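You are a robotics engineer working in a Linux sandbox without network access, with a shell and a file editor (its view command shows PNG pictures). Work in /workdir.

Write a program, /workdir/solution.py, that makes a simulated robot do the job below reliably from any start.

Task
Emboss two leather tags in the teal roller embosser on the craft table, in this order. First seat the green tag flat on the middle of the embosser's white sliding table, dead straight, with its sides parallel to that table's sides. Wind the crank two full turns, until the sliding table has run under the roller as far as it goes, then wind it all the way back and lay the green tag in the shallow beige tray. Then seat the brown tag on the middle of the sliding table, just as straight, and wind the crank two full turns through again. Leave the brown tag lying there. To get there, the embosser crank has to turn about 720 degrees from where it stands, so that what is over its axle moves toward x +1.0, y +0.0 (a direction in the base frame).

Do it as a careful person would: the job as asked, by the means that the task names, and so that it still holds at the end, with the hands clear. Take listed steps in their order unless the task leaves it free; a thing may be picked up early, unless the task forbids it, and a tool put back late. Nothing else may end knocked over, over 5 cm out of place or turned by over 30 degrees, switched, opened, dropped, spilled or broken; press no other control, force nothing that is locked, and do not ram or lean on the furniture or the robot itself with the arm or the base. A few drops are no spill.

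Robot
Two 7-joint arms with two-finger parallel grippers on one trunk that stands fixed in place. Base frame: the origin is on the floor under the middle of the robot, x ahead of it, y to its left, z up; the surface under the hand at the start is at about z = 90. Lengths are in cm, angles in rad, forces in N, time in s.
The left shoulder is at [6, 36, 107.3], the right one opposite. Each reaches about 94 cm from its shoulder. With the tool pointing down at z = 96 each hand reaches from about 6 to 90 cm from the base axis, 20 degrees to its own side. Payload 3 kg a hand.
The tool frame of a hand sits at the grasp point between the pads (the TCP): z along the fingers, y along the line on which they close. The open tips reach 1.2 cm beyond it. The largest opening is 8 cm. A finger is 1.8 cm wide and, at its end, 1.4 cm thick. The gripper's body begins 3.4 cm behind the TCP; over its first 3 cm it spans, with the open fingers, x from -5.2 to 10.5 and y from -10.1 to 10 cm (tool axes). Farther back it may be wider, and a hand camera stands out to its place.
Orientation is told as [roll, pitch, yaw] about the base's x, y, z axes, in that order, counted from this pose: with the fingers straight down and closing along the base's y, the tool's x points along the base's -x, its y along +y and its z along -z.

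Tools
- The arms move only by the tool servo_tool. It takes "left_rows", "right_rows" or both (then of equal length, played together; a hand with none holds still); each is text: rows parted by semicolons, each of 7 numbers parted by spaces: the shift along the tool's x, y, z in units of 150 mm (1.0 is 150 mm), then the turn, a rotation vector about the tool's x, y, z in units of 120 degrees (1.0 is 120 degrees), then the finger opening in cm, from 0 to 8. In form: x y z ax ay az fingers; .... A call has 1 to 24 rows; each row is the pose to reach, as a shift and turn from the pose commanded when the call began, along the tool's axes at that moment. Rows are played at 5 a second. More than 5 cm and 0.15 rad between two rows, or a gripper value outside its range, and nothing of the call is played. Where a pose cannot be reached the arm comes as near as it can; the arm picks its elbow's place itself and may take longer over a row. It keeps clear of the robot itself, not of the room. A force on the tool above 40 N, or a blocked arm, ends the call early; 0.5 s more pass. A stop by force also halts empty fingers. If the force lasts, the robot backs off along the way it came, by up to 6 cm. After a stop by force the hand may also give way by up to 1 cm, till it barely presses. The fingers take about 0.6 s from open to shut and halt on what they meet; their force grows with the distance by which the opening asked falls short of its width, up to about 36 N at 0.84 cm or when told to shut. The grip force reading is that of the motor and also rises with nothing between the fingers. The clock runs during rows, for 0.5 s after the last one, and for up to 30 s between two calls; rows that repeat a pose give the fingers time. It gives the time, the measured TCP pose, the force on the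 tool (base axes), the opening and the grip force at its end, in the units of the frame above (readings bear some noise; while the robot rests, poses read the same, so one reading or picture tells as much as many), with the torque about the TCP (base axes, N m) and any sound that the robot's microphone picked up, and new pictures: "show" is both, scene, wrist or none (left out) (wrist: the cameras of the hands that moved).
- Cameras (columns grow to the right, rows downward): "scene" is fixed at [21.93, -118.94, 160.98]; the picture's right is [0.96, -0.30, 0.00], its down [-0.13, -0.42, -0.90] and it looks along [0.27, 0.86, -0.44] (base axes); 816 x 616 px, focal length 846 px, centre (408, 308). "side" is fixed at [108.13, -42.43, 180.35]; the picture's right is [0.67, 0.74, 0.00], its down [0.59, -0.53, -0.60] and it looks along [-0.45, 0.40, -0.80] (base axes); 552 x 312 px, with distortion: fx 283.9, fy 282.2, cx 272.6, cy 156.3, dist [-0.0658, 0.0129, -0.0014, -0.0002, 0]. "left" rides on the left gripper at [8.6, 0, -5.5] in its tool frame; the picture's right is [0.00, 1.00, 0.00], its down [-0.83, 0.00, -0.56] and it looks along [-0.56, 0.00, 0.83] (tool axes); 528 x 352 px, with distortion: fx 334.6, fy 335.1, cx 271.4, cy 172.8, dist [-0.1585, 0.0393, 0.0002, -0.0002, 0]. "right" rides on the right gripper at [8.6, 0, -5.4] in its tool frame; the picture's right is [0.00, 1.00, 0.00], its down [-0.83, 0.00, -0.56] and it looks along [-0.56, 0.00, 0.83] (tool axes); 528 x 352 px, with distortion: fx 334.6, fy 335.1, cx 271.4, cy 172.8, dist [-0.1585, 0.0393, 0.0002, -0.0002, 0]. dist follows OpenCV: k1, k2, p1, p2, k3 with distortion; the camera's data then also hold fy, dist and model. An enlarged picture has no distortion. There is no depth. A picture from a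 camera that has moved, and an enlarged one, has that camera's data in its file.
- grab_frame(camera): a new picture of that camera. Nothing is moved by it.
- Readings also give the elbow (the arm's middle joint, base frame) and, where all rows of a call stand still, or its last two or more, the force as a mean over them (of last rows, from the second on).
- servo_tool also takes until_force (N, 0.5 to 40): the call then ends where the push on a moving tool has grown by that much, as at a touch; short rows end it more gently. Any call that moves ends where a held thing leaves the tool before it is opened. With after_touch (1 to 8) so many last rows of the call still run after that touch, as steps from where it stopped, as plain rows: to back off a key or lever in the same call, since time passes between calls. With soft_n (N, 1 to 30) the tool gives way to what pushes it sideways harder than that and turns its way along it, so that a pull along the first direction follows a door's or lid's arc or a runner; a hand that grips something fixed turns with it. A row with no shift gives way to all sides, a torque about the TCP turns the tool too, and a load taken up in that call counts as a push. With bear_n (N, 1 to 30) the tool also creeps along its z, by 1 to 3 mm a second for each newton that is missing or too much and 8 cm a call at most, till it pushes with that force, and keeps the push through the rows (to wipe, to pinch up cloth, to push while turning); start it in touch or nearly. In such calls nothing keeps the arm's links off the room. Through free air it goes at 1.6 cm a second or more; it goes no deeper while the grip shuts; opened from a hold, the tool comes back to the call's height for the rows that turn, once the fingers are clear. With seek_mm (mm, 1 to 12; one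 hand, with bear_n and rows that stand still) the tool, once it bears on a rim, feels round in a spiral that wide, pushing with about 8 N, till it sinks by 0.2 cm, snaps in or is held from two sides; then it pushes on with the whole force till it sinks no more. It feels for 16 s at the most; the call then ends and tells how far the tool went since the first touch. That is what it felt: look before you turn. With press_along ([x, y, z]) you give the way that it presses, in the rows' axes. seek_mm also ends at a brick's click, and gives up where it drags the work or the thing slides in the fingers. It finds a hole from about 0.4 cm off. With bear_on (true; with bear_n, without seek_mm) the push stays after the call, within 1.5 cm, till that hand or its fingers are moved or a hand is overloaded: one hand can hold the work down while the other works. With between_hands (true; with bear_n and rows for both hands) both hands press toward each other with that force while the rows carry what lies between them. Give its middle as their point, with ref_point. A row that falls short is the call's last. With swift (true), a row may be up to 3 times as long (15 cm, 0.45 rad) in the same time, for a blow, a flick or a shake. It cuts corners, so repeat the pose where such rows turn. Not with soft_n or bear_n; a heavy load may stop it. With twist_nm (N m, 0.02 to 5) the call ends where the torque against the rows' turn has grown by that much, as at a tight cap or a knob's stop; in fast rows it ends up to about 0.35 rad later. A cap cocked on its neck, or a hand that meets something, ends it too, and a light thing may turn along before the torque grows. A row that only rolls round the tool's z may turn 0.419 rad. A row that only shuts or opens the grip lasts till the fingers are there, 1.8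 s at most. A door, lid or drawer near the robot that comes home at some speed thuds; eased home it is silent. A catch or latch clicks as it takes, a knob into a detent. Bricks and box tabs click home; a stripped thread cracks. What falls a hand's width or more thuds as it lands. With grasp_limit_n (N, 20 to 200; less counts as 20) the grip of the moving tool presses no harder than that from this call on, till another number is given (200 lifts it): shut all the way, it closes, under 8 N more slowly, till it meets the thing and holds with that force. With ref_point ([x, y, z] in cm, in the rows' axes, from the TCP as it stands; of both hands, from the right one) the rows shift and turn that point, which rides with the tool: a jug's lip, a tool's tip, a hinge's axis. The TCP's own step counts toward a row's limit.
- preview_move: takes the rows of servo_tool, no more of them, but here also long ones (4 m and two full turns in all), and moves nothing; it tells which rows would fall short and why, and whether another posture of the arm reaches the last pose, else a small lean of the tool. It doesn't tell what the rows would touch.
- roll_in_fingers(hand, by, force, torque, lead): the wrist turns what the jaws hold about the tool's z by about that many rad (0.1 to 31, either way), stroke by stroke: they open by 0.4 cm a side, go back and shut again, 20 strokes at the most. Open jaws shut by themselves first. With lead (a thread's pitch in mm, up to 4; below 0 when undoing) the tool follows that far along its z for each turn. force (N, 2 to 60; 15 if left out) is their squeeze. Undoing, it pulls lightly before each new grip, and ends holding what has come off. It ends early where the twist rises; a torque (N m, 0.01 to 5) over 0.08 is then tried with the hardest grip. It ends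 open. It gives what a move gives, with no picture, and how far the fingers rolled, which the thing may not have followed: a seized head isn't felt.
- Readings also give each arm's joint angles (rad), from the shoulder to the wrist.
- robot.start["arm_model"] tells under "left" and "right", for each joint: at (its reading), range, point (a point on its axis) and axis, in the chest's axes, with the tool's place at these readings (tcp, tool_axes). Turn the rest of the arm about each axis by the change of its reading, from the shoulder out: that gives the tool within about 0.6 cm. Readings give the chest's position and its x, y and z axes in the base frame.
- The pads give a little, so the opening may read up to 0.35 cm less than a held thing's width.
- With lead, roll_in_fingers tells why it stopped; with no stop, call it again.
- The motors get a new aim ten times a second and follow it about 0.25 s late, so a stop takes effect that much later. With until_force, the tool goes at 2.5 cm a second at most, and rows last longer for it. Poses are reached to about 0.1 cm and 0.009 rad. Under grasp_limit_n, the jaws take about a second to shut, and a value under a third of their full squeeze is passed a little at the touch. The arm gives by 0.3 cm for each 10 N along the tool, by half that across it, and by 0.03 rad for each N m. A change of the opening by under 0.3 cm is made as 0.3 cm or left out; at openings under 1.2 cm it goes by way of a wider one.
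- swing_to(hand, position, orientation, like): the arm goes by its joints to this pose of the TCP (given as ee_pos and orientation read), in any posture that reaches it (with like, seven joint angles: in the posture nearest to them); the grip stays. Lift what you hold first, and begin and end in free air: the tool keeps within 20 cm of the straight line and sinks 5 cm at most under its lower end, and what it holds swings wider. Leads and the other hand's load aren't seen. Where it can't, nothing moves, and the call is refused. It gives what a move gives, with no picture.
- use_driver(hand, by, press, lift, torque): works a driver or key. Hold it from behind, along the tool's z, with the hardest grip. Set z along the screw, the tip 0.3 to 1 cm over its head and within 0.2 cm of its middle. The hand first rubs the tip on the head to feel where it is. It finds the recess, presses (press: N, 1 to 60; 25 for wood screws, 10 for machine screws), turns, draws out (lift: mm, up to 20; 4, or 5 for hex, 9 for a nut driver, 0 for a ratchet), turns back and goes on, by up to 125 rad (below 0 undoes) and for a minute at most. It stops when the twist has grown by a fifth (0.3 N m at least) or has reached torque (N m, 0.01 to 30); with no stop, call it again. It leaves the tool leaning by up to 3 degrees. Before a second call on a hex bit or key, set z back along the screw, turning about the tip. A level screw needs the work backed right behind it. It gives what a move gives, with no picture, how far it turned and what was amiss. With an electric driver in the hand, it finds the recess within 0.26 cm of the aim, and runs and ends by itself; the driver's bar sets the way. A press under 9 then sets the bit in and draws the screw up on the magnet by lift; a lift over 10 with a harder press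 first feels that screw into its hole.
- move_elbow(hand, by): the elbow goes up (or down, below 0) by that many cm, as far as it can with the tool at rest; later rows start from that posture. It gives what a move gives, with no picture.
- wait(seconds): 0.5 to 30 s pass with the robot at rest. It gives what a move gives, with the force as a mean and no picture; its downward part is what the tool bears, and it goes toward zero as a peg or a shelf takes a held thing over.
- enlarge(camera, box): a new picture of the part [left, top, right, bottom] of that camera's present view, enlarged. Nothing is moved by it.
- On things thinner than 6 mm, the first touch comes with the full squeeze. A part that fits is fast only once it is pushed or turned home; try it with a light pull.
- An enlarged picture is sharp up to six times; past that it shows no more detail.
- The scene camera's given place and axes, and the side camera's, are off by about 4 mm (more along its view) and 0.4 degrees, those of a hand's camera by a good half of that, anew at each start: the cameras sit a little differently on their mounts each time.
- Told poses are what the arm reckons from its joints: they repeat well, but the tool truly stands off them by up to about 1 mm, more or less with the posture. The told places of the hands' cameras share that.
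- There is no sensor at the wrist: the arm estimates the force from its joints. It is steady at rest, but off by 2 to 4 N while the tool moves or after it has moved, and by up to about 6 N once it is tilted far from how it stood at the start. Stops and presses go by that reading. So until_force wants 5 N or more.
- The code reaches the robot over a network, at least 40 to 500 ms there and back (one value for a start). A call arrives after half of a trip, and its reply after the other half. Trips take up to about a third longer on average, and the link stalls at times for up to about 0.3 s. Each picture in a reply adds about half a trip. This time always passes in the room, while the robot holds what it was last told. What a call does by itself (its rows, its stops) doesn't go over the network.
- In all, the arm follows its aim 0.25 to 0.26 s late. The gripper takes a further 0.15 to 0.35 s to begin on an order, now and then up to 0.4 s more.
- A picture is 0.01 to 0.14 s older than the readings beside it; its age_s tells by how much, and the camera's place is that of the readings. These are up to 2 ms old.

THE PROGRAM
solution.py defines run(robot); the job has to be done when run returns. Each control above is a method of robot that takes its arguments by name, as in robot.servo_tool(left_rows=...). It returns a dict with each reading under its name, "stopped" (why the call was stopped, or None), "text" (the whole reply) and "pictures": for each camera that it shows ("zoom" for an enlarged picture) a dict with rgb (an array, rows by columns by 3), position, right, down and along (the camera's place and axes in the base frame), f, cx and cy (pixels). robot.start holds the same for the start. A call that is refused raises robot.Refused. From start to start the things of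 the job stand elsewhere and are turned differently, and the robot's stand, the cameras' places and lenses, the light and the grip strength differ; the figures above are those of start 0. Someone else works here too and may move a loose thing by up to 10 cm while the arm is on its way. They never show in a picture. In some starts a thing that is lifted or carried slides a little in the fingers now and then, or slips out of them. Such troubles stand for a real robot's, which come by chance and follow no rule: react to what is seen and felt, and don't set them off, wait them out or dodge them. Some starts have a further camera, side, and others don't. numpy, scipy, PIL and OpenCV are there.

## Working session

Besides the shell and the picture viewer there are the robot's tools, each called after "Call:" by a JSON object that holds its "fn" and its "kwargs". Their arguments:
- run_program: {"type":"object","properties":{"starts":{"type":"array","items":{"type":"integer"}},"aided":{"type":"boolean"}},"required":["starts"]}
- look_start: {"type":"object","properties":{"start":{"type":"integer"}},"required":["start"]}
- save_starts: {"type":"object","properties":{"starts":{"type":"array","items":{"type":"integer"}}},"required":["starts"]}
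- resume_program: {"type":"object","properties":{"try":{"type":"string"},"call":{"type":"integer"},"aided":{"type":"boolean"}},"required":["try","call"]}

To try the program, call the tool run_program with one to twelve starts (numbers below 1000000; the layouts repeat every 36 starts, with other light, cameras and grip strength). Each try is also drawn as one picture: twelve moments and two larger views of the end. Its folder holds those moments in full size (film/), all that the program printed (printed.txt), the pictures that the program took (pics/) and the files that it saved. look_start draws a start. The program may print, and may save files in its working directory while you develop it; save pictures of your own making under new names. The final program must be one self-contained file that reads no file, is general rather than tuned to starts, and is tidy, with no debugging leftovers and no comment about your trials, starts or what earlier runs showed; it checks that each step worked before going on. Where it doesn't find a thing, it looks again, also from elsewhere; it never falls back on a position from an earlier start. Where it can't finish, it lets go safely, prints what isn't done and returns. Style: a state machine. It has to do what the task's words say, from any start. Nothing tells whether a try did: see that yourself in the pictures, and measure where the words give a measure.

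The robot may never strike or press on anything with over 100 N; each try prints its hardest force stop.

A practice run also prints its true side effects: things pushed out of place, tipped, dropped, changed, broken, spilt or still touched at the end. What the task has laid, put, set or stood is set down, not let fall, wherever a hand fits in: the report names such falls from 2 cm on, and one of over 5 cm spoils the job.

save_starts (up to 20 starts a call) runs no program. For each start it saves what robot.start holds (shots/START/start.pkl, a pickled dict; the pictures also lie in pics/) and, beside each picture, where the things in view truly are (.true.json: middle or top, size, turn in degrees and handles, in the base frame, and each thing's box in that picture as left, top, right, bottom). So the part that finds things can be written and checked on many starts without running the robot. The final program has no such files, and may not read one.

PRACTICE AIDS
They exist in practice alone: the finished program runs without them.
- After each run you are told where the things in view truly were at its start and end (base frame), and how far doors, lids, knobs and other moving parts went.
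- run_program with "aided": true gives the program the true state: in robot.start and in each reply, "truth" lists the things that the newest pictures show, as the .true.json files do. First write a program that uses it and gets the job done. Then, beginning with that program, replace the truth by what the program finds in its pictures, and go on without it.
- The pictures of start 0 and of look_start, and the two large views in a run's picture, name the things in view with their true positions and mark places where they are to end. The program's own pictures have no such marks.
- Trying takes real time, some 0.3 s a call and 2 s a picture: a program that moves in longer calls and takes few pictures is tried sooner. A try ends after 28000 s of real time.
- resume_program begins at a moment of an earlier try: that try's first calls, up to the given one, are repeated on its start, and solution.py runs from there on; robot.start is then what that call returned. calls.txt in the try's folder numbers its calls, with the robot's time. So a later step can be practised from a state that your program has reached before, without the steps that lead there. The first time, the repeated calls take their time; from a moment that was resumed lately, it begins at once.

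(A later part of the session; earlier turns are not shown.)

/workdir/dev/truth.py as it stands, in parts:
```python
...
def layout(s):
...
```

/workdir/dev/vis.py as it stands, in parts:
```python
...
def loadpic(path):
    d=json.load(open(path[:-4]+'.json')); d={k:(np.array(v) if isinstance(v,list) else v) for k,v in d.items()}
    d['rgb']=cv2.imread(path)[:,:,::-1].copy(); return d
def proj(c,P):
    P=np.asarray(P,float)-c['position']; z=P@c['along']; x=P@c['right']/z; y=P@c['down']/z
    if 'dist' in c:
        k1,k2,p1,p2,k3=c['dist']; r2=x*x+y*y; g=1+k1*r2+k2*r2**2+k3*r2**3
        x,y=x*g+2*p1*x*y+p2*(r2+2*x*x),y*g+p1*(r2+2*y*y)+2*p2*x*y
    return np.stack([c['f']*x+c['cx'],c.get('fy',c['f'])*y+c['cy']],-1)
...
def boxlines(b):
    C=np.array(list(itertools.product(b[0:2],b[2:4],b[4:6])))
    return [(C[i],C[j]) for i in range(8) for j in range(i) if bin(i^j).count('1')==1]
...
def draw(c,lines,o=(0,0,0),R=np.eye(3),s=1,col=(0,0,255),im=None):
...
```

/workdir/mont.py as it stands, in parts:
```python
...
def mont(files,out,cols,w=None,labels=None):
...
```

Call:
{"fn": "resume_program", "kwargs": {"try": "006_start11", "call": 27, "aided": true}}

```text
start 11: the program ran to its end; ended at 132 s after 60 calls; force stops 0; side effects: ready tray was pushed out of place; picture: runs/007_start11/film.png
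truly, at the start (base frame, cm): leather tag middle [51.8, 34.4, 90.2], turned 120.0 degrees; embosser table top [53.5, 15.0, 95.0], turned -90.0 degrees; embosser crank middle [65.0, 0.3, 105.3], turned to 0.0 degrees (shut 0.0, open 720.0); finished work tray top [68.4, -8.7, 90.2], turned 179.0 degrees; leather tag middle [43.8, 49.1, 90.2], turned 91.0 degrees; embosser yoke middle [65.0, 15.0, 101.2], slid to -0.0 (shut 0.0, open 0.8); embosser roller middle [65.0, 15.0, 97.8], turned to 0.0 degrees (shut 0.0, open 360.0); finished work tray middle [68.4, -8.7, 92.0], turned 179.0 degrees; embosser table middle [58.3, 15.0, 94.5], slid to 0.0 (shut 0.0, open 16.0); badge press ram middle [59.0, -42.0, 105.1], slid to -0.0 (shut 0.0, open 5.0); badge press lever middle [59.2, -48.1, 127.0], turned to -0.0 degrees (shut 0.0, open 65.0)
truly, at the end (base frame, cm): leather tag middle [53.6, 14.9, 95.2], turned 90.0 degrees; embosser table top [53.5, 15.0, 95.0], turned -90.0 degrees; embosser crank middle [65.0, 0.3, 105.3], turned to 0.0 degrees (shut 0.0, open 720.0); finished work tray top [68.5, -17.0, 90.2], turned 180.0 degrees; leather tag middle [41.8, 46.1, 90.2], turned 90.0 degrees; embosser yoke middle [65.0, 15.0, 101.2], slid to -0.0 (shut 0.0, open 0.8); embosser roller middle [65.0, 15.0, 97.8], turned to -2.0 degrees (shut 0.0, open 360.0); finished work tray middle [68.5, -17.0, 92.0], turned 180.0 degrees; embosser table middle [58.3, 15.0, 94.5], slid to 0.0 (shut 0.0, open 16.0); badge press ram middle [59.0, -42.0, 105.1], slid to -0.0 (shut 0.0, open 5.0); felt pen middle [101.0, -4.2, 90.8], turned -90.0 degrees; felt pen middle [101.0, -7.7, 90.8], turned -87.0 degrees; felt pen middle [101.0, -11.2, 90.8], turned -84.0 degrees
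truly, parts that move: embosser crank turns from 0 (shut) to 720 (open) degrees: 0 at the start, 0 to 720 on the way, 0 at the end; embosser yoke slides from 0 (shut) to 8 (open) mm: -0 at the start, -0 to 0.6 on the way, -0 at the end; embosser roller turns from 0 (shut) to 360 (open) degrees: 0 at the start, -2 to 224.2 on the way, -2 at the end; embosser table slides from 0 (shut) to 160 (open) mm: 0 at the start, 0 to 160 on the way, 0 at the end; badge press ram slides from 0 (shut) to 50 (open) mm: -0 at the start, -0 to -0 on the way, -0 at the end; badge press lever turns from 0 (shut) to 65 (open) degrees: -0 at the start, -0 to -0 on the way, -0 at the end; craft pen drawer slides from 0 (shut) to 368 (open) mm: 0 at the start, 0 to 0 on the way, 0 at the end
720 crank 714.9 tbl 15.89 yoke 0.06 tag [69.5, 14.9, 95.2] 90.0 F [-3.3, 0.5, 2.0] err [-0.01  0.04  0.07] gap 0.8 0.0 
726 crank 720.0 tbl 16.0 yoke 0.06 tag [69.6, 14.9, 95.2] 90.0 F [-5.7, -0.3, 3.6] err [-0.1   0.12  0.11] gap 0.85 1.5 
732 crank 720.0 tbl 16.0 yoke 0.06 tag [69.6, 14.9, 95.2] 90.0 F [-23.6, -6.0, 6.4] err [-0.58  0.12  0.21] gap 1.12 10.8 
675 crank 680.4 tbl 15.12 yoke 0.06 tag [68.7, 14.9, 95.2] 90.0 F [0.8, 0.6, 2.1] err [-0.03  0.11  0.02] gap 0.78 0.2 
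630 crank 633.1 tbl 14.07 yoke 0.06 tag [67.7, 14.9, 95.2] 90.0 F [-0.7, 1.2, 2.7] err [-0.08  0.04  0.01] gap 0.78 0.1 
585 crank 589.1 tbl 13.09 yoke 0.06 tag [66.7, 14.9, 95.2] 90.0 F [-1.0, 1.1, 2.0] err [-0.    0.03 -0.06] gap 0.78 0.0 
540 crank 545.1 tbl 12.11 yoke 0.06 tag [65.7, 14.9, 95.2] 90.0 F [-2.8, -1.0, 2.0] err [-0.07 -0.03 -0.02] gap 0.78 0.1 
495 crank 500.5 tbl 11.12 yoke 0.06 tag [64.7, 14.9, 95.2] 90.0 F [-1.0, -1.1, -2.4] err [-0.04 -0.01 -0.13] gap 0.78 0.0 
450 crank 453.5 tbl 10.08 yoke 0.06 tag [63.7, 14.9, 95.2] 90.0 F [0.3, 0.5, -2.1] err [-0.05  0.01 -0.02] gap 0.8 0.9 
405 crank 409.0 tbl 9.09 yoke 0.06 tag [62.7, 14.9, 95.2] 90.0 F [0.8, 0.0, -2.1] err [ 0.    0.08 -0.06] gap 0.8 0.5 
360 crank 365.3 tbl 8.12 yoke 0.06 tag [61.7, 14.9, 95.2] 90.0 F [1.0, 0.6, 1.6] err [-0.05  0.03  0.07] gap 0.8 0.3 
315 crank 320.6 tbl 7.12 yoke 0.06 tag [60.7, 14.9, 95.2] 90.0 F [-0.1, 0.2, 4.4] err [0.01 0.09 0.02] gap 0.78 0.1 
270 crank 272.6 tbl 6.06 yoke -0.0 tag [59.6, 14.9, 95.2] 90.0 F [-0.6, 1.0, 3.1] err [-0.1   0.06 -0.05] gap 0.78 0.1 
225 crank 229.2 tbl 5.09 yoke -0.0 tag [58.7, 14.9, 95.2] 90.0 F [-0.8, 0.1, 1.9] err [-0.06  0.01 -0.01] gap 0.78 0.1 
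180 crank 184.9 tbl 4.11 yoke -0.0 tag [57.7, 14.9, 95.2] 90.0 F [-1.9, 0.1, 2.0] err [-0.03 -0.01 -0.03] gap 0.8 0.8 
135 crank 139.8 tbl 3.11 yoke -0.0 tag [56.7, 14.9, 95.2] 90.0 F [-0.6, 0.7, -0.9] err [-0.02 -0.02 -0.07] gap 0.78 0.1 
90 crank 93.1 tbl 2.07 yoke -0.0 tag [55.7, 14.9, 95.2] 90.0 F [-0.6, -0.1, 0.6] err [-0.03  0.04 -0.04] gap 0.78 0.0 
45 crank 49.5 tbl 1.1 yoke -0.0 tag [54.7, 14.9, 95.2] 90.0 F [-0.9, 0.3, 0.3] err [ 0.04  0.01 -0.1 ] gap 0.8 0.3 
0 crank 5.6 tbl 0.13 yoke -0.0 tag [53.7, 14.9, 95.2] 90.0 F [1.7, 1.0, 0.5] err [0.01 0.11 0.02] gap 0.8 0.5 
-6 crank -0.0 tbl -0.0 yoke -0.0 tag [53.6, 14.9, 95.2] 90.0 F [3.9, 1.1, 4.2] err [0.06 0.07 0.01] gap 0.82 1.3 
-12 crank -0.0 tbl -0.0 yoke -0.0 tag [53.6, 14.9, 95.2] 90.0 F [19.9, 7.0, 3.5] err [0.57 0.07 0.12] gap 1.1 8.8
```

```bash
cd /workdir; cut -c1-200 runs/007_start11/printed.txt | sed -n '4,29p'
```

```text
45 crank 39.5 tbl 0.88 yoke -0.0 tag [54.5, 14.9, 95.2] 90.0 F [-1.4, 0.3, 1.1] err [-0.04  0.18  0.  ] gap 0.78 0.0 
90 crank 87.2 tbl 1.94 yoke -0.0 tag [55.5, 14.9, 95.2] 90.0 F [-0.2, 0.6, 1.2] err [-0.04  0.16  0.  ] gap 0.78 0.0 
     probe [  6.41 -16.05   9.03] False [-0.9, -0.2, 1.4] [0.3, 0.11, 0.06]
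135 crank 130.6 tbl 2.9 yoke -0.0 tag [56.5, 14.9, 95.2] 90.0 F [-0.9, -0.6, 2.2] err [-0.01  0.16 -0.01] gap 0.78 0.1 
     probe [  4.65 -18.61   4.44] True [-0.9, -3.1, 1.7] [0.19, -0.02, 0.05]
150 crank 145.7 tbl 3.24 yoke -0.0 tag [56.8, 14.9, 95.2] 90.0 F [0.2, 0.6, 0.7] err [-0.11  0.04 -0.01] gap 0.78 0.0 
     probe [  3.17 -18.68   3.37] True [-0.8, -1.8, 1.6] [0.18, -0.02, 0.06]
165 crank 159.7 tbl 3.55 yoke -0.0 tag [57.2, 14.9, 95.2] 90.0 F [1.7, -0.9, 1.2] err [ 0.03  0.06 -0.09] gap 0.8 0.6 
     probe [  1.7  -18.65   2.65] True [-0.1, -2.6, 0.7] [0.1, 0.11, 0.11]
180 crank 174.6 tbl 3.88 yoke -0.0 tag [57.5, 14.9, 95.2] 90.0 F [0.8, 0.1, 1.1] err [-0.03  0.03  0.06] gap 0.8 0.1 
     probe [ 1.000e-02 -1.871e+01  2.520e+00] True [-1.8, -2.0, 1.5] [0.41, -0.22, 0.01]
200 crank 194.5 tbl 4.32 yoke -0.0 tag [57.9, 14.9, 95.2] 90.0 F [2.0, -0.4, -0.3] err [0.01 0.04 0.05] gap 0.78 0.3 
     probe [ -2.24 -18.64   2.96] True [-0.5, -2.1, 0.7] [0.42, 0.02, -0.14]
225 crank 219.2 tbl 4.87 yoke -0.0 tag [58.5, 14.9, 95.2] 90.0 F [0.2, -0.8, -3.5] err [-0.02  0.02 -0.15] gap 0.78 0.1 
     probe [ -4.53 -18.66   4.39] True [0.1, -3.3, 1.0] [0.43, 0.01, 0.01]
270 crank 266.9 tbl 5.93 yoke -0.0 tag [59.5, 14.9, 95.2] 90.0 F [-0.2, 0.9, -2.4] err [-0.07  0.04  0.01] gap 0.78 0.0 
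315 crank 311.9 tbl 6.93 yoke 0.06 tag [60.5, 14.9, 95.2] 90.0 F [-1.9, 0.7, -0.7] err [0.01 0.01 0.  ] gap 0.78 0.0 
360 crank 355.0 tbl 7.89 yoke 0.06 tag [61.5, 14.9, 95.2] 90.0 F [-2.9, 0.5, 2.6] err [-0.01  0.05  0.02] gap 0.8 0.2 
405 crank 400.0 tbl 8.89 yoke 0.06 tag [62.5, 14.9, 95.2] 90.0 F [-2.2, 0.6, 2.3] err [-0.03  0.07 -0.02] gap 0.78 0.1 
450 crank 448.0 tbl 9.96 yoke 0.06 tag [63.5, 14.9, 95.2] 90.0 F [-0.4, 0.1, 1.3] err [-0.03  0.01 -0.09] gap 0.78 0.0 
495 crank 490.6 tbl 10.9 yoke 0.06 tag [64.5, 14.9, 95.2] 90.0 F [0.0, 0.7, 2.5] err [-0.1  -0.01 -0.04] gap 0.78 0.0 
540 crank 535.3 tbl 11.9 yoke 0.06 tag [65.5, 14.9, 95.2] 90.0 F [0.9, 1.0, 1.1] err [-0.09  0.02 -0.01] gap 0.8 0.9 
585 crank 579.8 tbl 12.88 yoke 0.06 tag [66.5, 14.9, 95.2] 90.0 F [-0.9, -0.3, -1.0] err [-0.08  0.02 -0.11] gap 0.78 0.4 
630 crank 626.7 tbl 13.93 yoke 0.06 tag [67.5, 14.9, 95.2] 90.0 F [-2.2, 1.1, -1.8] err [ 0.    0.07 -0.02] gap 0.8 0.7 
675 crank 671.8 tbl 14.93 yoke 0.06 tag [68.5, 14.9, 95.2] 90.0 F [-1.6, -0.2, -0.4] err [-0.    0.03  0.01] gap 0.78 0.0 
720 crank 714.9 tbl 15.89 yoke 0.06 tag [69.5, 14.9, 95.2] 90.0 F [-3.3, 0.5, 2.0] err [-0.01  0.04  0.07] gap 0.8 0.0 
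```

```bash
cd /workdir
python3 -c "
import sys; sys.path.insert(0,'dev')
from vis import *; from truth import *; from mont import mont
B=[(-16,14,-68,-46,90,94),(4,12,-61.5,-52.5,94,120),(-10,12,-61.5,-52.5,111.5,120),(-10.5,-1.5,-61.5,-52.5,96,124),(-10,-6,-72.5,-58.5,134.7,138.7)]
E=[(-19.7,17,-8.5,8.5,90,94),(-4,4,-11,11,90,105.2),(-2.7,2.7,-9.5,9.5,104.5,106.6),(-17.3,0,-7.5,7.5,94,95),(-1.2,1.2,-13.4,-12,99.8,108.7)]
ims=[]
for s,cam in((5,'scene'),(0,'scene'),(2,'scene'),(13,'right'),(34,'right'),(9,'scene')):
    c=loadpic(f'shots/{s}/pics/000_{cam}.png'); L=layout(s); o=L['o']*[1,1,0]
    im=draw(c,[l for b in B+E for l in boxlines(b)],o,L['R'],2,(0,255,255))
    if cam=='scene':
        u,v=(proj(c,o+L['R']@[0,-45,110])*2).astype(int); u=np.clip(u,400,1232); v=np.clip(v,350,882); im=im[v-350:v+350,u-400:u+400] if s else im[330:,600:]
    ims.append(im)
mont(ims,'v/a.png',3,620)
"
```

```text
(no output)
```

View /workdir/v/a.png

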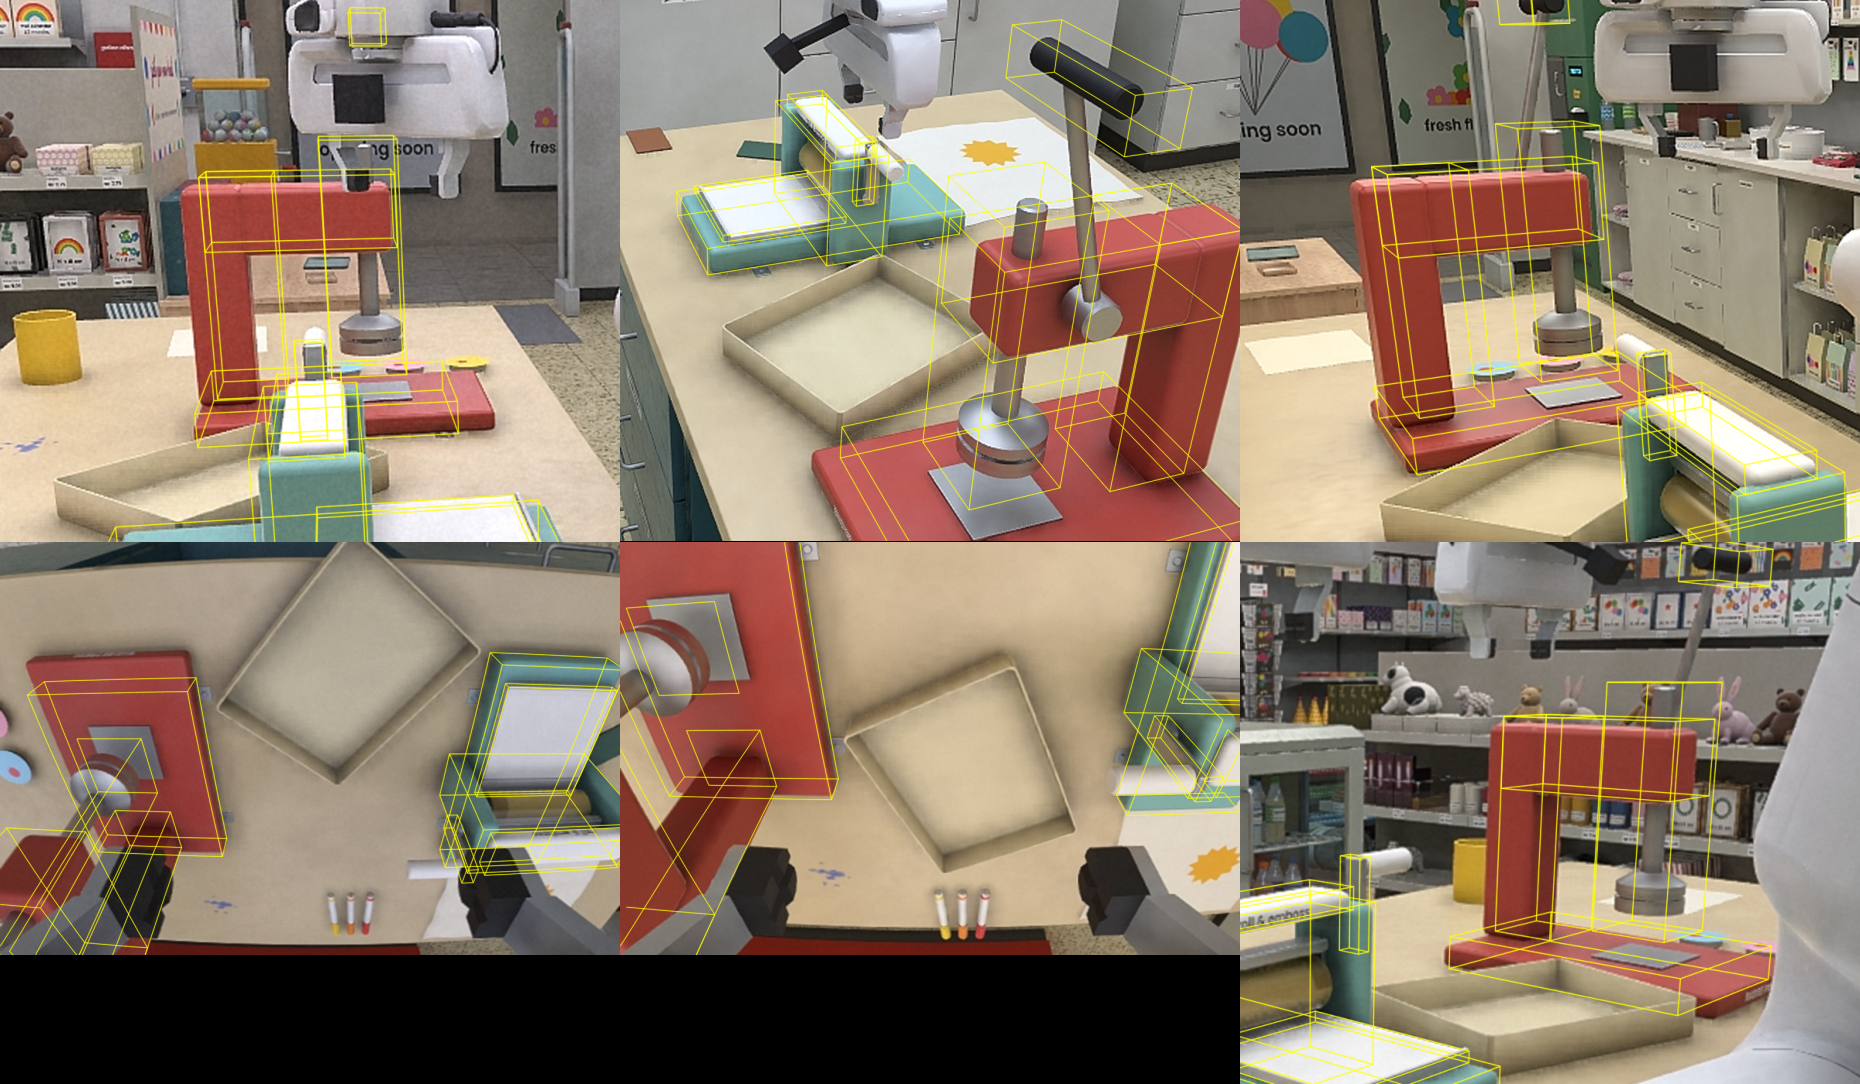

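```bash
cd /workdir; cat > dev/col.py <<'E'
import sys; sys.path.insert(0,'dev')
from vis import *; from truth import *
import collections
D=collections.defaultdict(list)
def samp(c,P):
    d=np.asarray(P)-c['position']
    if (np.linalg.norm(d)/(d@c['along'])>1.45) or d@c['along']<0: return None
    u,v=proj(c,P); H,W=c['rgb'].shape[:2]
    if not(3<u<W-3 and 3<v<(H-3 if 'wrist' not in c else 250)): return None
    return np.median(c['rgb'][int(v)-1:int(v)+2,int(u)-1:int(u)+2].reshape(-1,3),0)
for s in range(36):
    L=layout(s); E=lambda p:L['o']*[1,1,0]+L['R']@p
    for cam in('left','right','scene','side'):
        c=loadpic(f'shots/{s}/pics/000_{cam}.png')
        k='w' if cam in('left','right') else 'f'
        if k=='w': c['wrist']=1
        pts={'green':np.add(L['tags'][0]['centre'],[0,0,.2]),'brown':np.add(L['tags'][1]['centre'],[0,0,.2]),'plate':E([-11.5,0,95]),'tealtop':E([-18.7,0,94]),'tealfar':E([13,0,94]),'cheek':E([-4,9.5,100]),'red':E([-15,-50,93]),'table':E([-24,15,90]),'table2':E([22,-42,90])}
        if 'tray' in L: pts['tray']=np.r_[L['tray'][0],90.2]
        for n,P in pts.items():
            x=samp(c,P)
            if x is not None: x=x+4; D[n,k].append([np.log(x[0]/x[1]),np.log(x[2]/x[1]),x[1]-4])
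np.set_printoptions(precision=2,suppress=True,linewidth=200)
for k in sorted(D):
    A=np.array(D[k]); q=np.percentile(A,[2,15,50,85,98],axis=0)
    print(k,len(A),'r/g',q[:,0],'b/g',q[:,1],'G',q[:,2].astype(int))
E
python3 dev/col.py
```

```text
('brown', 'f') 72 r/g [0.31 0.34 0.38 0.41 0.45] b/g [-0.34 -0.31 -0.27 -0.23 -0.17] G [ 76  85  97 108 122]
('brown', 'w') 23 r/g [0.31 0.33 0.38 0.41 0.43] b/g [-0.33 -0.29 -0.26 -0.22 -0.18] G [ 81  83  90  97 118]
('cheek', 'f') 72 r/g [-0.36 -0.29 -0.17  0.05  0.16] b/g [-0.44 -0.15 -0.05  0.01  0.04] G [ 88 112 148 222 255]
('cheek', 'w') 47 r/g [-0.38 -0.31 -0.26 -0.18 -0.06] b/g [-0.12 -0.1  -0.07 -0.03  0.  ] G [ 99 107 122 137 150]
('green', 'f') 72 r/g [-0.32 -0.31 -0.25 -0.22 -0.19] b/g [-0.16 -0.13 -0.1  -0.07 -0.  ] G [ 77  85  99 112 128]
('green', 'w') 44 r/g [-0.35 -0.3  -0.25 -0.22 -0.01] b/g [-0.17 -0.13 -0.1  -0.06  0.04] G [ 73  80  93 108 235]
('plate', 'f') 72 r/g [-0.28 -0.03  0.01  0.03  0.08] b/g [-0.11 -0.02  0.    0.03  0.05] G [123 201 226 250 255]
('plate', 'w') 58 r/g [-0.06 -0.02  0.01  0.04  0.08] b/g [-0.04 -0.01  0.01  0.04  0.05] G [182 193 208 231 250]
('red', 'f') 65 r/g [-0.01  0.43  0.69  0.82  0.88] b/g [-0.14 -0.09 -0.04  0.03  0.07] G [ 64  70  93 130 174]
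('red', 'w') 19 r/g [0.71 0.77 0.82 0.86 0.9 ] b/g [-0.14 -0.12 -0.08 -0.04 -0.03] G [56 61 66 77 80]
('table', 'f') 72 r/g [0.01 0.06 0.1  0.12 0.16] b/g [-0.24 -0.21 -0.18 -0.15 -0.05] G [142 160 183 203 229]
('table', 'w') 18 r/g [0.02 0.04 0.1  0.13 0.13] b/g [-0.23 -0.18 -0.14 -0.12 -0.09] G [148 159 174 182 205]
('table2', 'f') 56 r/g [0.   0.05 0.09 0.13 0.79] b/g [-0.23 -0.2  -0.17 -0.12 -0.03] G [ 51 160 187 215 235]
('table2', 'w') 17 r/g [0.04 0.07 0.1  0.13 0.14] b/g [-0.23 -0.21 -0.19 -0.17 -0.14] G [141 155 176 191 203]
('tealfar', 'f') 71 r/g [-0.35 -0.31 -0.26 -0.21  0.15] b/g [-0.23 -0.08 -0.02  0.02  0.05] G [ 84 125 178 205 226]
('tealfar', 'w') 53 r/g [-0.35 -0.31 -0.04  0.02  0.09] b/g [-0.07 -0.02  0.    0.02  0.03] G [139 153 191 236 254]
('tealtop', 'f') 72 r/g [-0.35 -0.3  -0.2  -0.01  0.03] b/g [-0.17 -0.07 -0.02  0.02  0.06] G [100 139 162 187 231]
('tealtop', 'w') 42 r/g [-0.39 -0.34 -0.29 -0.26 -0.22] b/g [-0.06 -0.03 -0.01  0.03  0.04] G [131 140 152 168 179]
('tray', 'f') 62 r/g [0.   0.03 0.07 0.1  0.13] b/g [-0.21 -0.18 -0.15 -0.12  0.  ] G [154 175 203 228 254]
('tray', 'w') 31 r/g [0.   0.02 0.07 0.09 0.16] b/g [-0.21 -0.17 -0.15 -0.12  0.01] G [161 172 190 210 230]
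```

```bash
cd /workdir; ls; ls dev runs; cat dev/base.py dev/vis.py dev/truth.py mont.py tab.py
```

```text
dev
mont.py
pics
runs
shots
solution.py
start0
tab.py
v
dev:
base.py
col.py
e1.py
e2.py
e3.py
e4.py
e5.py
truth.py
vis.py

runs:
003_start0
004_start0
004_start11
005_start11
005_start34
006_start11
007_start11
import numpy as np, pickle, time, os
from scipy.spatial.transform import Rotation as Rot
R0=np.diag([-1.,1.,-1.])
def rot(axis,a):
    axis=np.asarray(axis,float); return Rot.from_rotvec(axis/np.linalg.norm(axis)*a).as_matrix()
def Rz(a): return rot([0,0,1],a)
def Ry(a): return rot([0,1,0],a)
def Rx(a): return rot([1,0,0],a)
class H:
    def __init__(s,robot):
        s.r=robot; s.last=robot.start; s.cmd={h:s.pose(h) for h in('left','right')}; s.gap={'left':8.,'right':8.}; s.shots={}
    def pose(s,h):
        return np.array(s.last[h+'_ee_pos']),Rot.from_euler('xyz',s.last[h+'_orientation']).as_matrix()@R0
    def rep(s,h,tag=''):
        l=s.last; print(tag,h,'t',l['time_s'],'p',l[h+'_ee_pos'],'o',l[h+'_orientation'],'F',l[h+'_force'],'T',l[h+'_wrist_torque'],'gap',l[h+'_finger_gap'],l[h+'_gripper_force'],'q',l[h+'_joint angles'],'stop',l['stopped'],'cmd',np.round(s.cmd[h][0],2),flush=True)
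    def play(s,h,poses,gap=None,**kw):
        if gap is not None: s.gap[h]=gap
        for i in range(0,len(poses),24):
            p0,Ra=s.cmd[h]; rows=[]
            for p,R in poses[i:i+24]:
                v=np.r_[Ra.T@(p-p0)/15,Rot.from_matrix(Ra.T@R).as_rotvec()/(2*np.pi/3),s.gap[h]]
                rows.append(' '.join('%.5f'%x for x in v))
            s.last=s.r.servo_tool(**{h+'_rows':'; '.join(rows)},**kw)
            if s.last['stopped']:
                s.cmd[h]=s.pose(h); return False
            s.cmd[h]=poses[i:i+24][-1]
        return True
    def move(s,h,p,R=None,gap=None,step=3.,astep=0.12,n0=1,**kw):
        p0,Ra=s.cmd[h]; p=np.array(p,float); R=Ra if R is None else R
        rv=Rot.from_matrix(Ra.T@R).as_rotvec()
        n=max(n0,int(np.ceil(max(np.linalg.norm(p-p0)/step,np.linalg.norm(rv)/astep))))
        return s.play(h,[(p0+(p-p0)*k/n,Ra@Rot.from_rotvec(rv*k/n).as_matrix()) for k in range(1,n+1)],gap,**kw)
    def snap(s,cam,name):
        r=s.r.grab_frame(camera=cam); s.shots[name]=(r['pictures'][cam],{k:v for k,v in s.last.items() if k!='pictures'}); return r
    def zoom(s,cam,box,name):
        r=s.r.enlarge(camera=cam,box=box); s.shots[name]=(r['pictures']['zoom'],{}); return r
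    def save(s):
        pickle.dump(s.shots,open('shots.pkl','wb'))
import numpy as np, cv2, json, pickle
def loadpic(path):
    d=json.load(open(path[:-4]+'.json')); d={k:(np.array(v) if isinstance(v,list) else v) for k,v in d.items()}
    d['rgb']=cv2.imread(path)[:,:,::-1].copy(); return d
def proj(c,P):
    P=np.asarray(P,float)-c['position']; z=P@c['along']; x=P@c['right']/z; y=P@c['down']/z
    if 'dist' in c:
        k1,k2,p1,p2,k3=c['dist']; r2=x*x+y*y; g=1+k1*r2+k2*r2**2+k3*r2**3
        x,y=x*g+2*p1*x*y+p2*(r2+2*x*x),y*g+p1*(r2+2*y*y)+2*p2*x*y
    return np.stack([c['f']*x+c['cx'],c.get('fy',c['f'])*y+c['cy']],-1)
def plane(c,o,a,b,ra,rb,s=30,grid=True,off=0.0):
    A=np.arange(ra[0],ra[1],1/s); B=np.arange(rb[0],rb[1],1/s)
    P=np.array(o)+A[None,:,None]*np.array(a)+B[:,None,None]*np.array(b)
    uv=proj(c,P).astype(np.float32)+off
    im=cv2.remap(c['rgb'][:,:,::-1].copy(),uv[...,0],uv[...,1],cv2.INTER_CUBIC)
    if grid:
        for x in range(int(np.ceil(ra[0])),int(ra[1])+1):
            for y in range(int(np.ceil(rb[0])),int(rb[1])+1):
                cv2.circle(im,(int(round((x-ra[0])*s)),int(round((y-rb[0])*s))),2 if (x%5==0 or y%5==0) else 1,(0,0,255),-1)
            if x%5==0: cv2.putText(im,str(x),(int((x-ra[0])*s),12),0,0.45,(255,0,0),1)
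        for y in range(int(np.ceil(rb[0])),int(rb[1])+1):
            if y%5==0: cv2.putText(im,str(y),(0,int((y-rb[0])*s)),0,0.45,(255,0,0),1)
    return im
import itertools
def boxlines(b):
    C=np.array(list(itertools.product(b[0:2],b[2:4],b[4:6])))
    return [(C[i],C[j]) for i in range(8) for j in range(i) if bin(i^j).count('1')==1]
def cyllines(u,z,r,v0,v1):
    a=np.linspace(0,2*np.pi,17); L=[]
    for v in (v0,v1):
        P=np.c_[u+r*np.cos(a),np.full(17,v),z+r*np.sin(a)]; L+=list(zip(P[:-1],P[1:]))
    return L
def draw(c,lines,o=(0,0,0),R=np.eye(3),s=1,col=(0,0,255),im=None):
    if im is None: im=cv2.resize(c['rgb'][:,:,::-1],None,fx=s,fy=s,interpolation=cv2.INTER_CUBIC)
    for a,b in lines:
        P=np.linspace(a,b,12)@R.T+o
        d=(P-c['position']); z=d@c['along']
        if (z<1).any() or (np.linalg.norm(d,axis=1)/z>1.7).any(): continue
        uv=(proj(c,P)+0.5)*s-0.5
        cv2.polylines(im,[np.round(uv*16).astype(np.int32)],False,col,1,cv2.LINE_AA,4)
    return im
import json,glob,numpy as np
def layout(s):
    L={'tags':[]}
    for f in sorted(glob.glob(f'/workdir/shots/{s}/pics/*.true.json')):
        T=json.load(open(f))['things']; tags=[t for t in T if t['name']=='leather tag']
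        if len(tags)>len(L['tags']): L['tags']=tags
        for t in T:
            if t['name']=='embosser crank':
                ax=np.array(t['axis']); yaw=np.round(np.degrees(np.arctan2(-ax[0],ax[1]))); L['yaw']=np.radians(yaw)
                L['pivot']=np.array(t['pivot'])
            if t['name']=='embosser table' and 'top' in t: L['seat']=np.array(t['top'])
            if t['name']=='finished work tray' and 'centre' in t: L['tray']=(np.array(t['centre'][:2]),np.radians(t['yaw']))
    c,s_=np.cos(L['yaw']),np.sin(L['yaw']); L['R']=np.array([[c,-s_,0],[s_,c,0],[0,0,1]])
    o=(L['pivot']+L['R']@[0,12,-11]+L['seat']+L['R']@[11.5,0,-5])/2; L['o']=o
    return L
import sys,cv2,numpy as np
def mont(files,out,cols,w=None,labels=None):
    ims=[]
    for i,f in enumerate(files):
        im=cv2.imread(f) if isinstance(f,str) else f.copy()
        if w: im=cv2.resize(im,(w,int(im.shape[0]*w/im.shape[1])),interpolation=cv2.INTER_AREA if w<im.shape[1] else cv2.INTER_CUBIC)
        if labels: cv2.putText(im,str(labels[i]),(4,16),cv2.FONT_HERSHEY_SIMPLEX,0.55,(0,0,255),2)
        ims.append(im)
    h=max(i.shape[0] for i in ims); W=max(i.shape[1] for i in ims)
    rows=(len(ims)+cols-1)//cols
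    M=np.zeros((rows*h,cols*W,3),np.uint8)
    for k,im in enumerate(ims):
        r,c=divmod(k,cols); M[r*h:r*h+im.shape[0],c*W:c*W+im.shape[1]]=im
    cv2.imwrite(out,M)
if __name__=='__main__':
    mont(sys.argv[4:],sys.argv[1],int(sys.argv[2]),int(sys.argv[3]) or None,[f.split('/')[-1][:-4] for f in sys.argv[4:]])
import json,pickle,sys,glob,os
for s in sorted(int(x) for x in os.listdir('shots')):
    d=pickle.load(open(f'shots/{s}/start.pkl','rb'))
    T=json.load(open(f'shots/{s}/pics/000_scene.true.json'))['things']
    print('==',s,list(d['pictures']),'L',d['left_ee_pos'],d['left_orientation'],'R',d['right_ee_pos'],d['right_orientation'],'chest',d['chest position'], 'scene',d['pictures']['scene']['position'])
    o=[]
    for t in T:
        n=t['name']
        if n=='leather tag': o.append(f"tag{t['centre']}{t['size']}y{t['yaw']}")
        elif n=='embosser table' and 'top' in t: o.append(f"tbl{t['top']}{t['size']}y{t['yaw']}")
        elif n=='embosser table': o.append(f"slide{t['shut_open']}")
        elif n=='embosser crank': o.append(f"crank piv{t['pivot']} h{t['handles']} ax{t['axis']} {t['shut_open']}")
        elif n=='finished work tray' and 'centre' in t: o.append(f"tray{t['centre']}{t['size']}y{t['yaw']}")
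        elif n in('finished work tray','embosser yoke','embosser roller','badge press lever'): pass
        else: o.append(f"{n}{t.get('centre')}")
    print('   ',' | '.join(sorted(o)))
```

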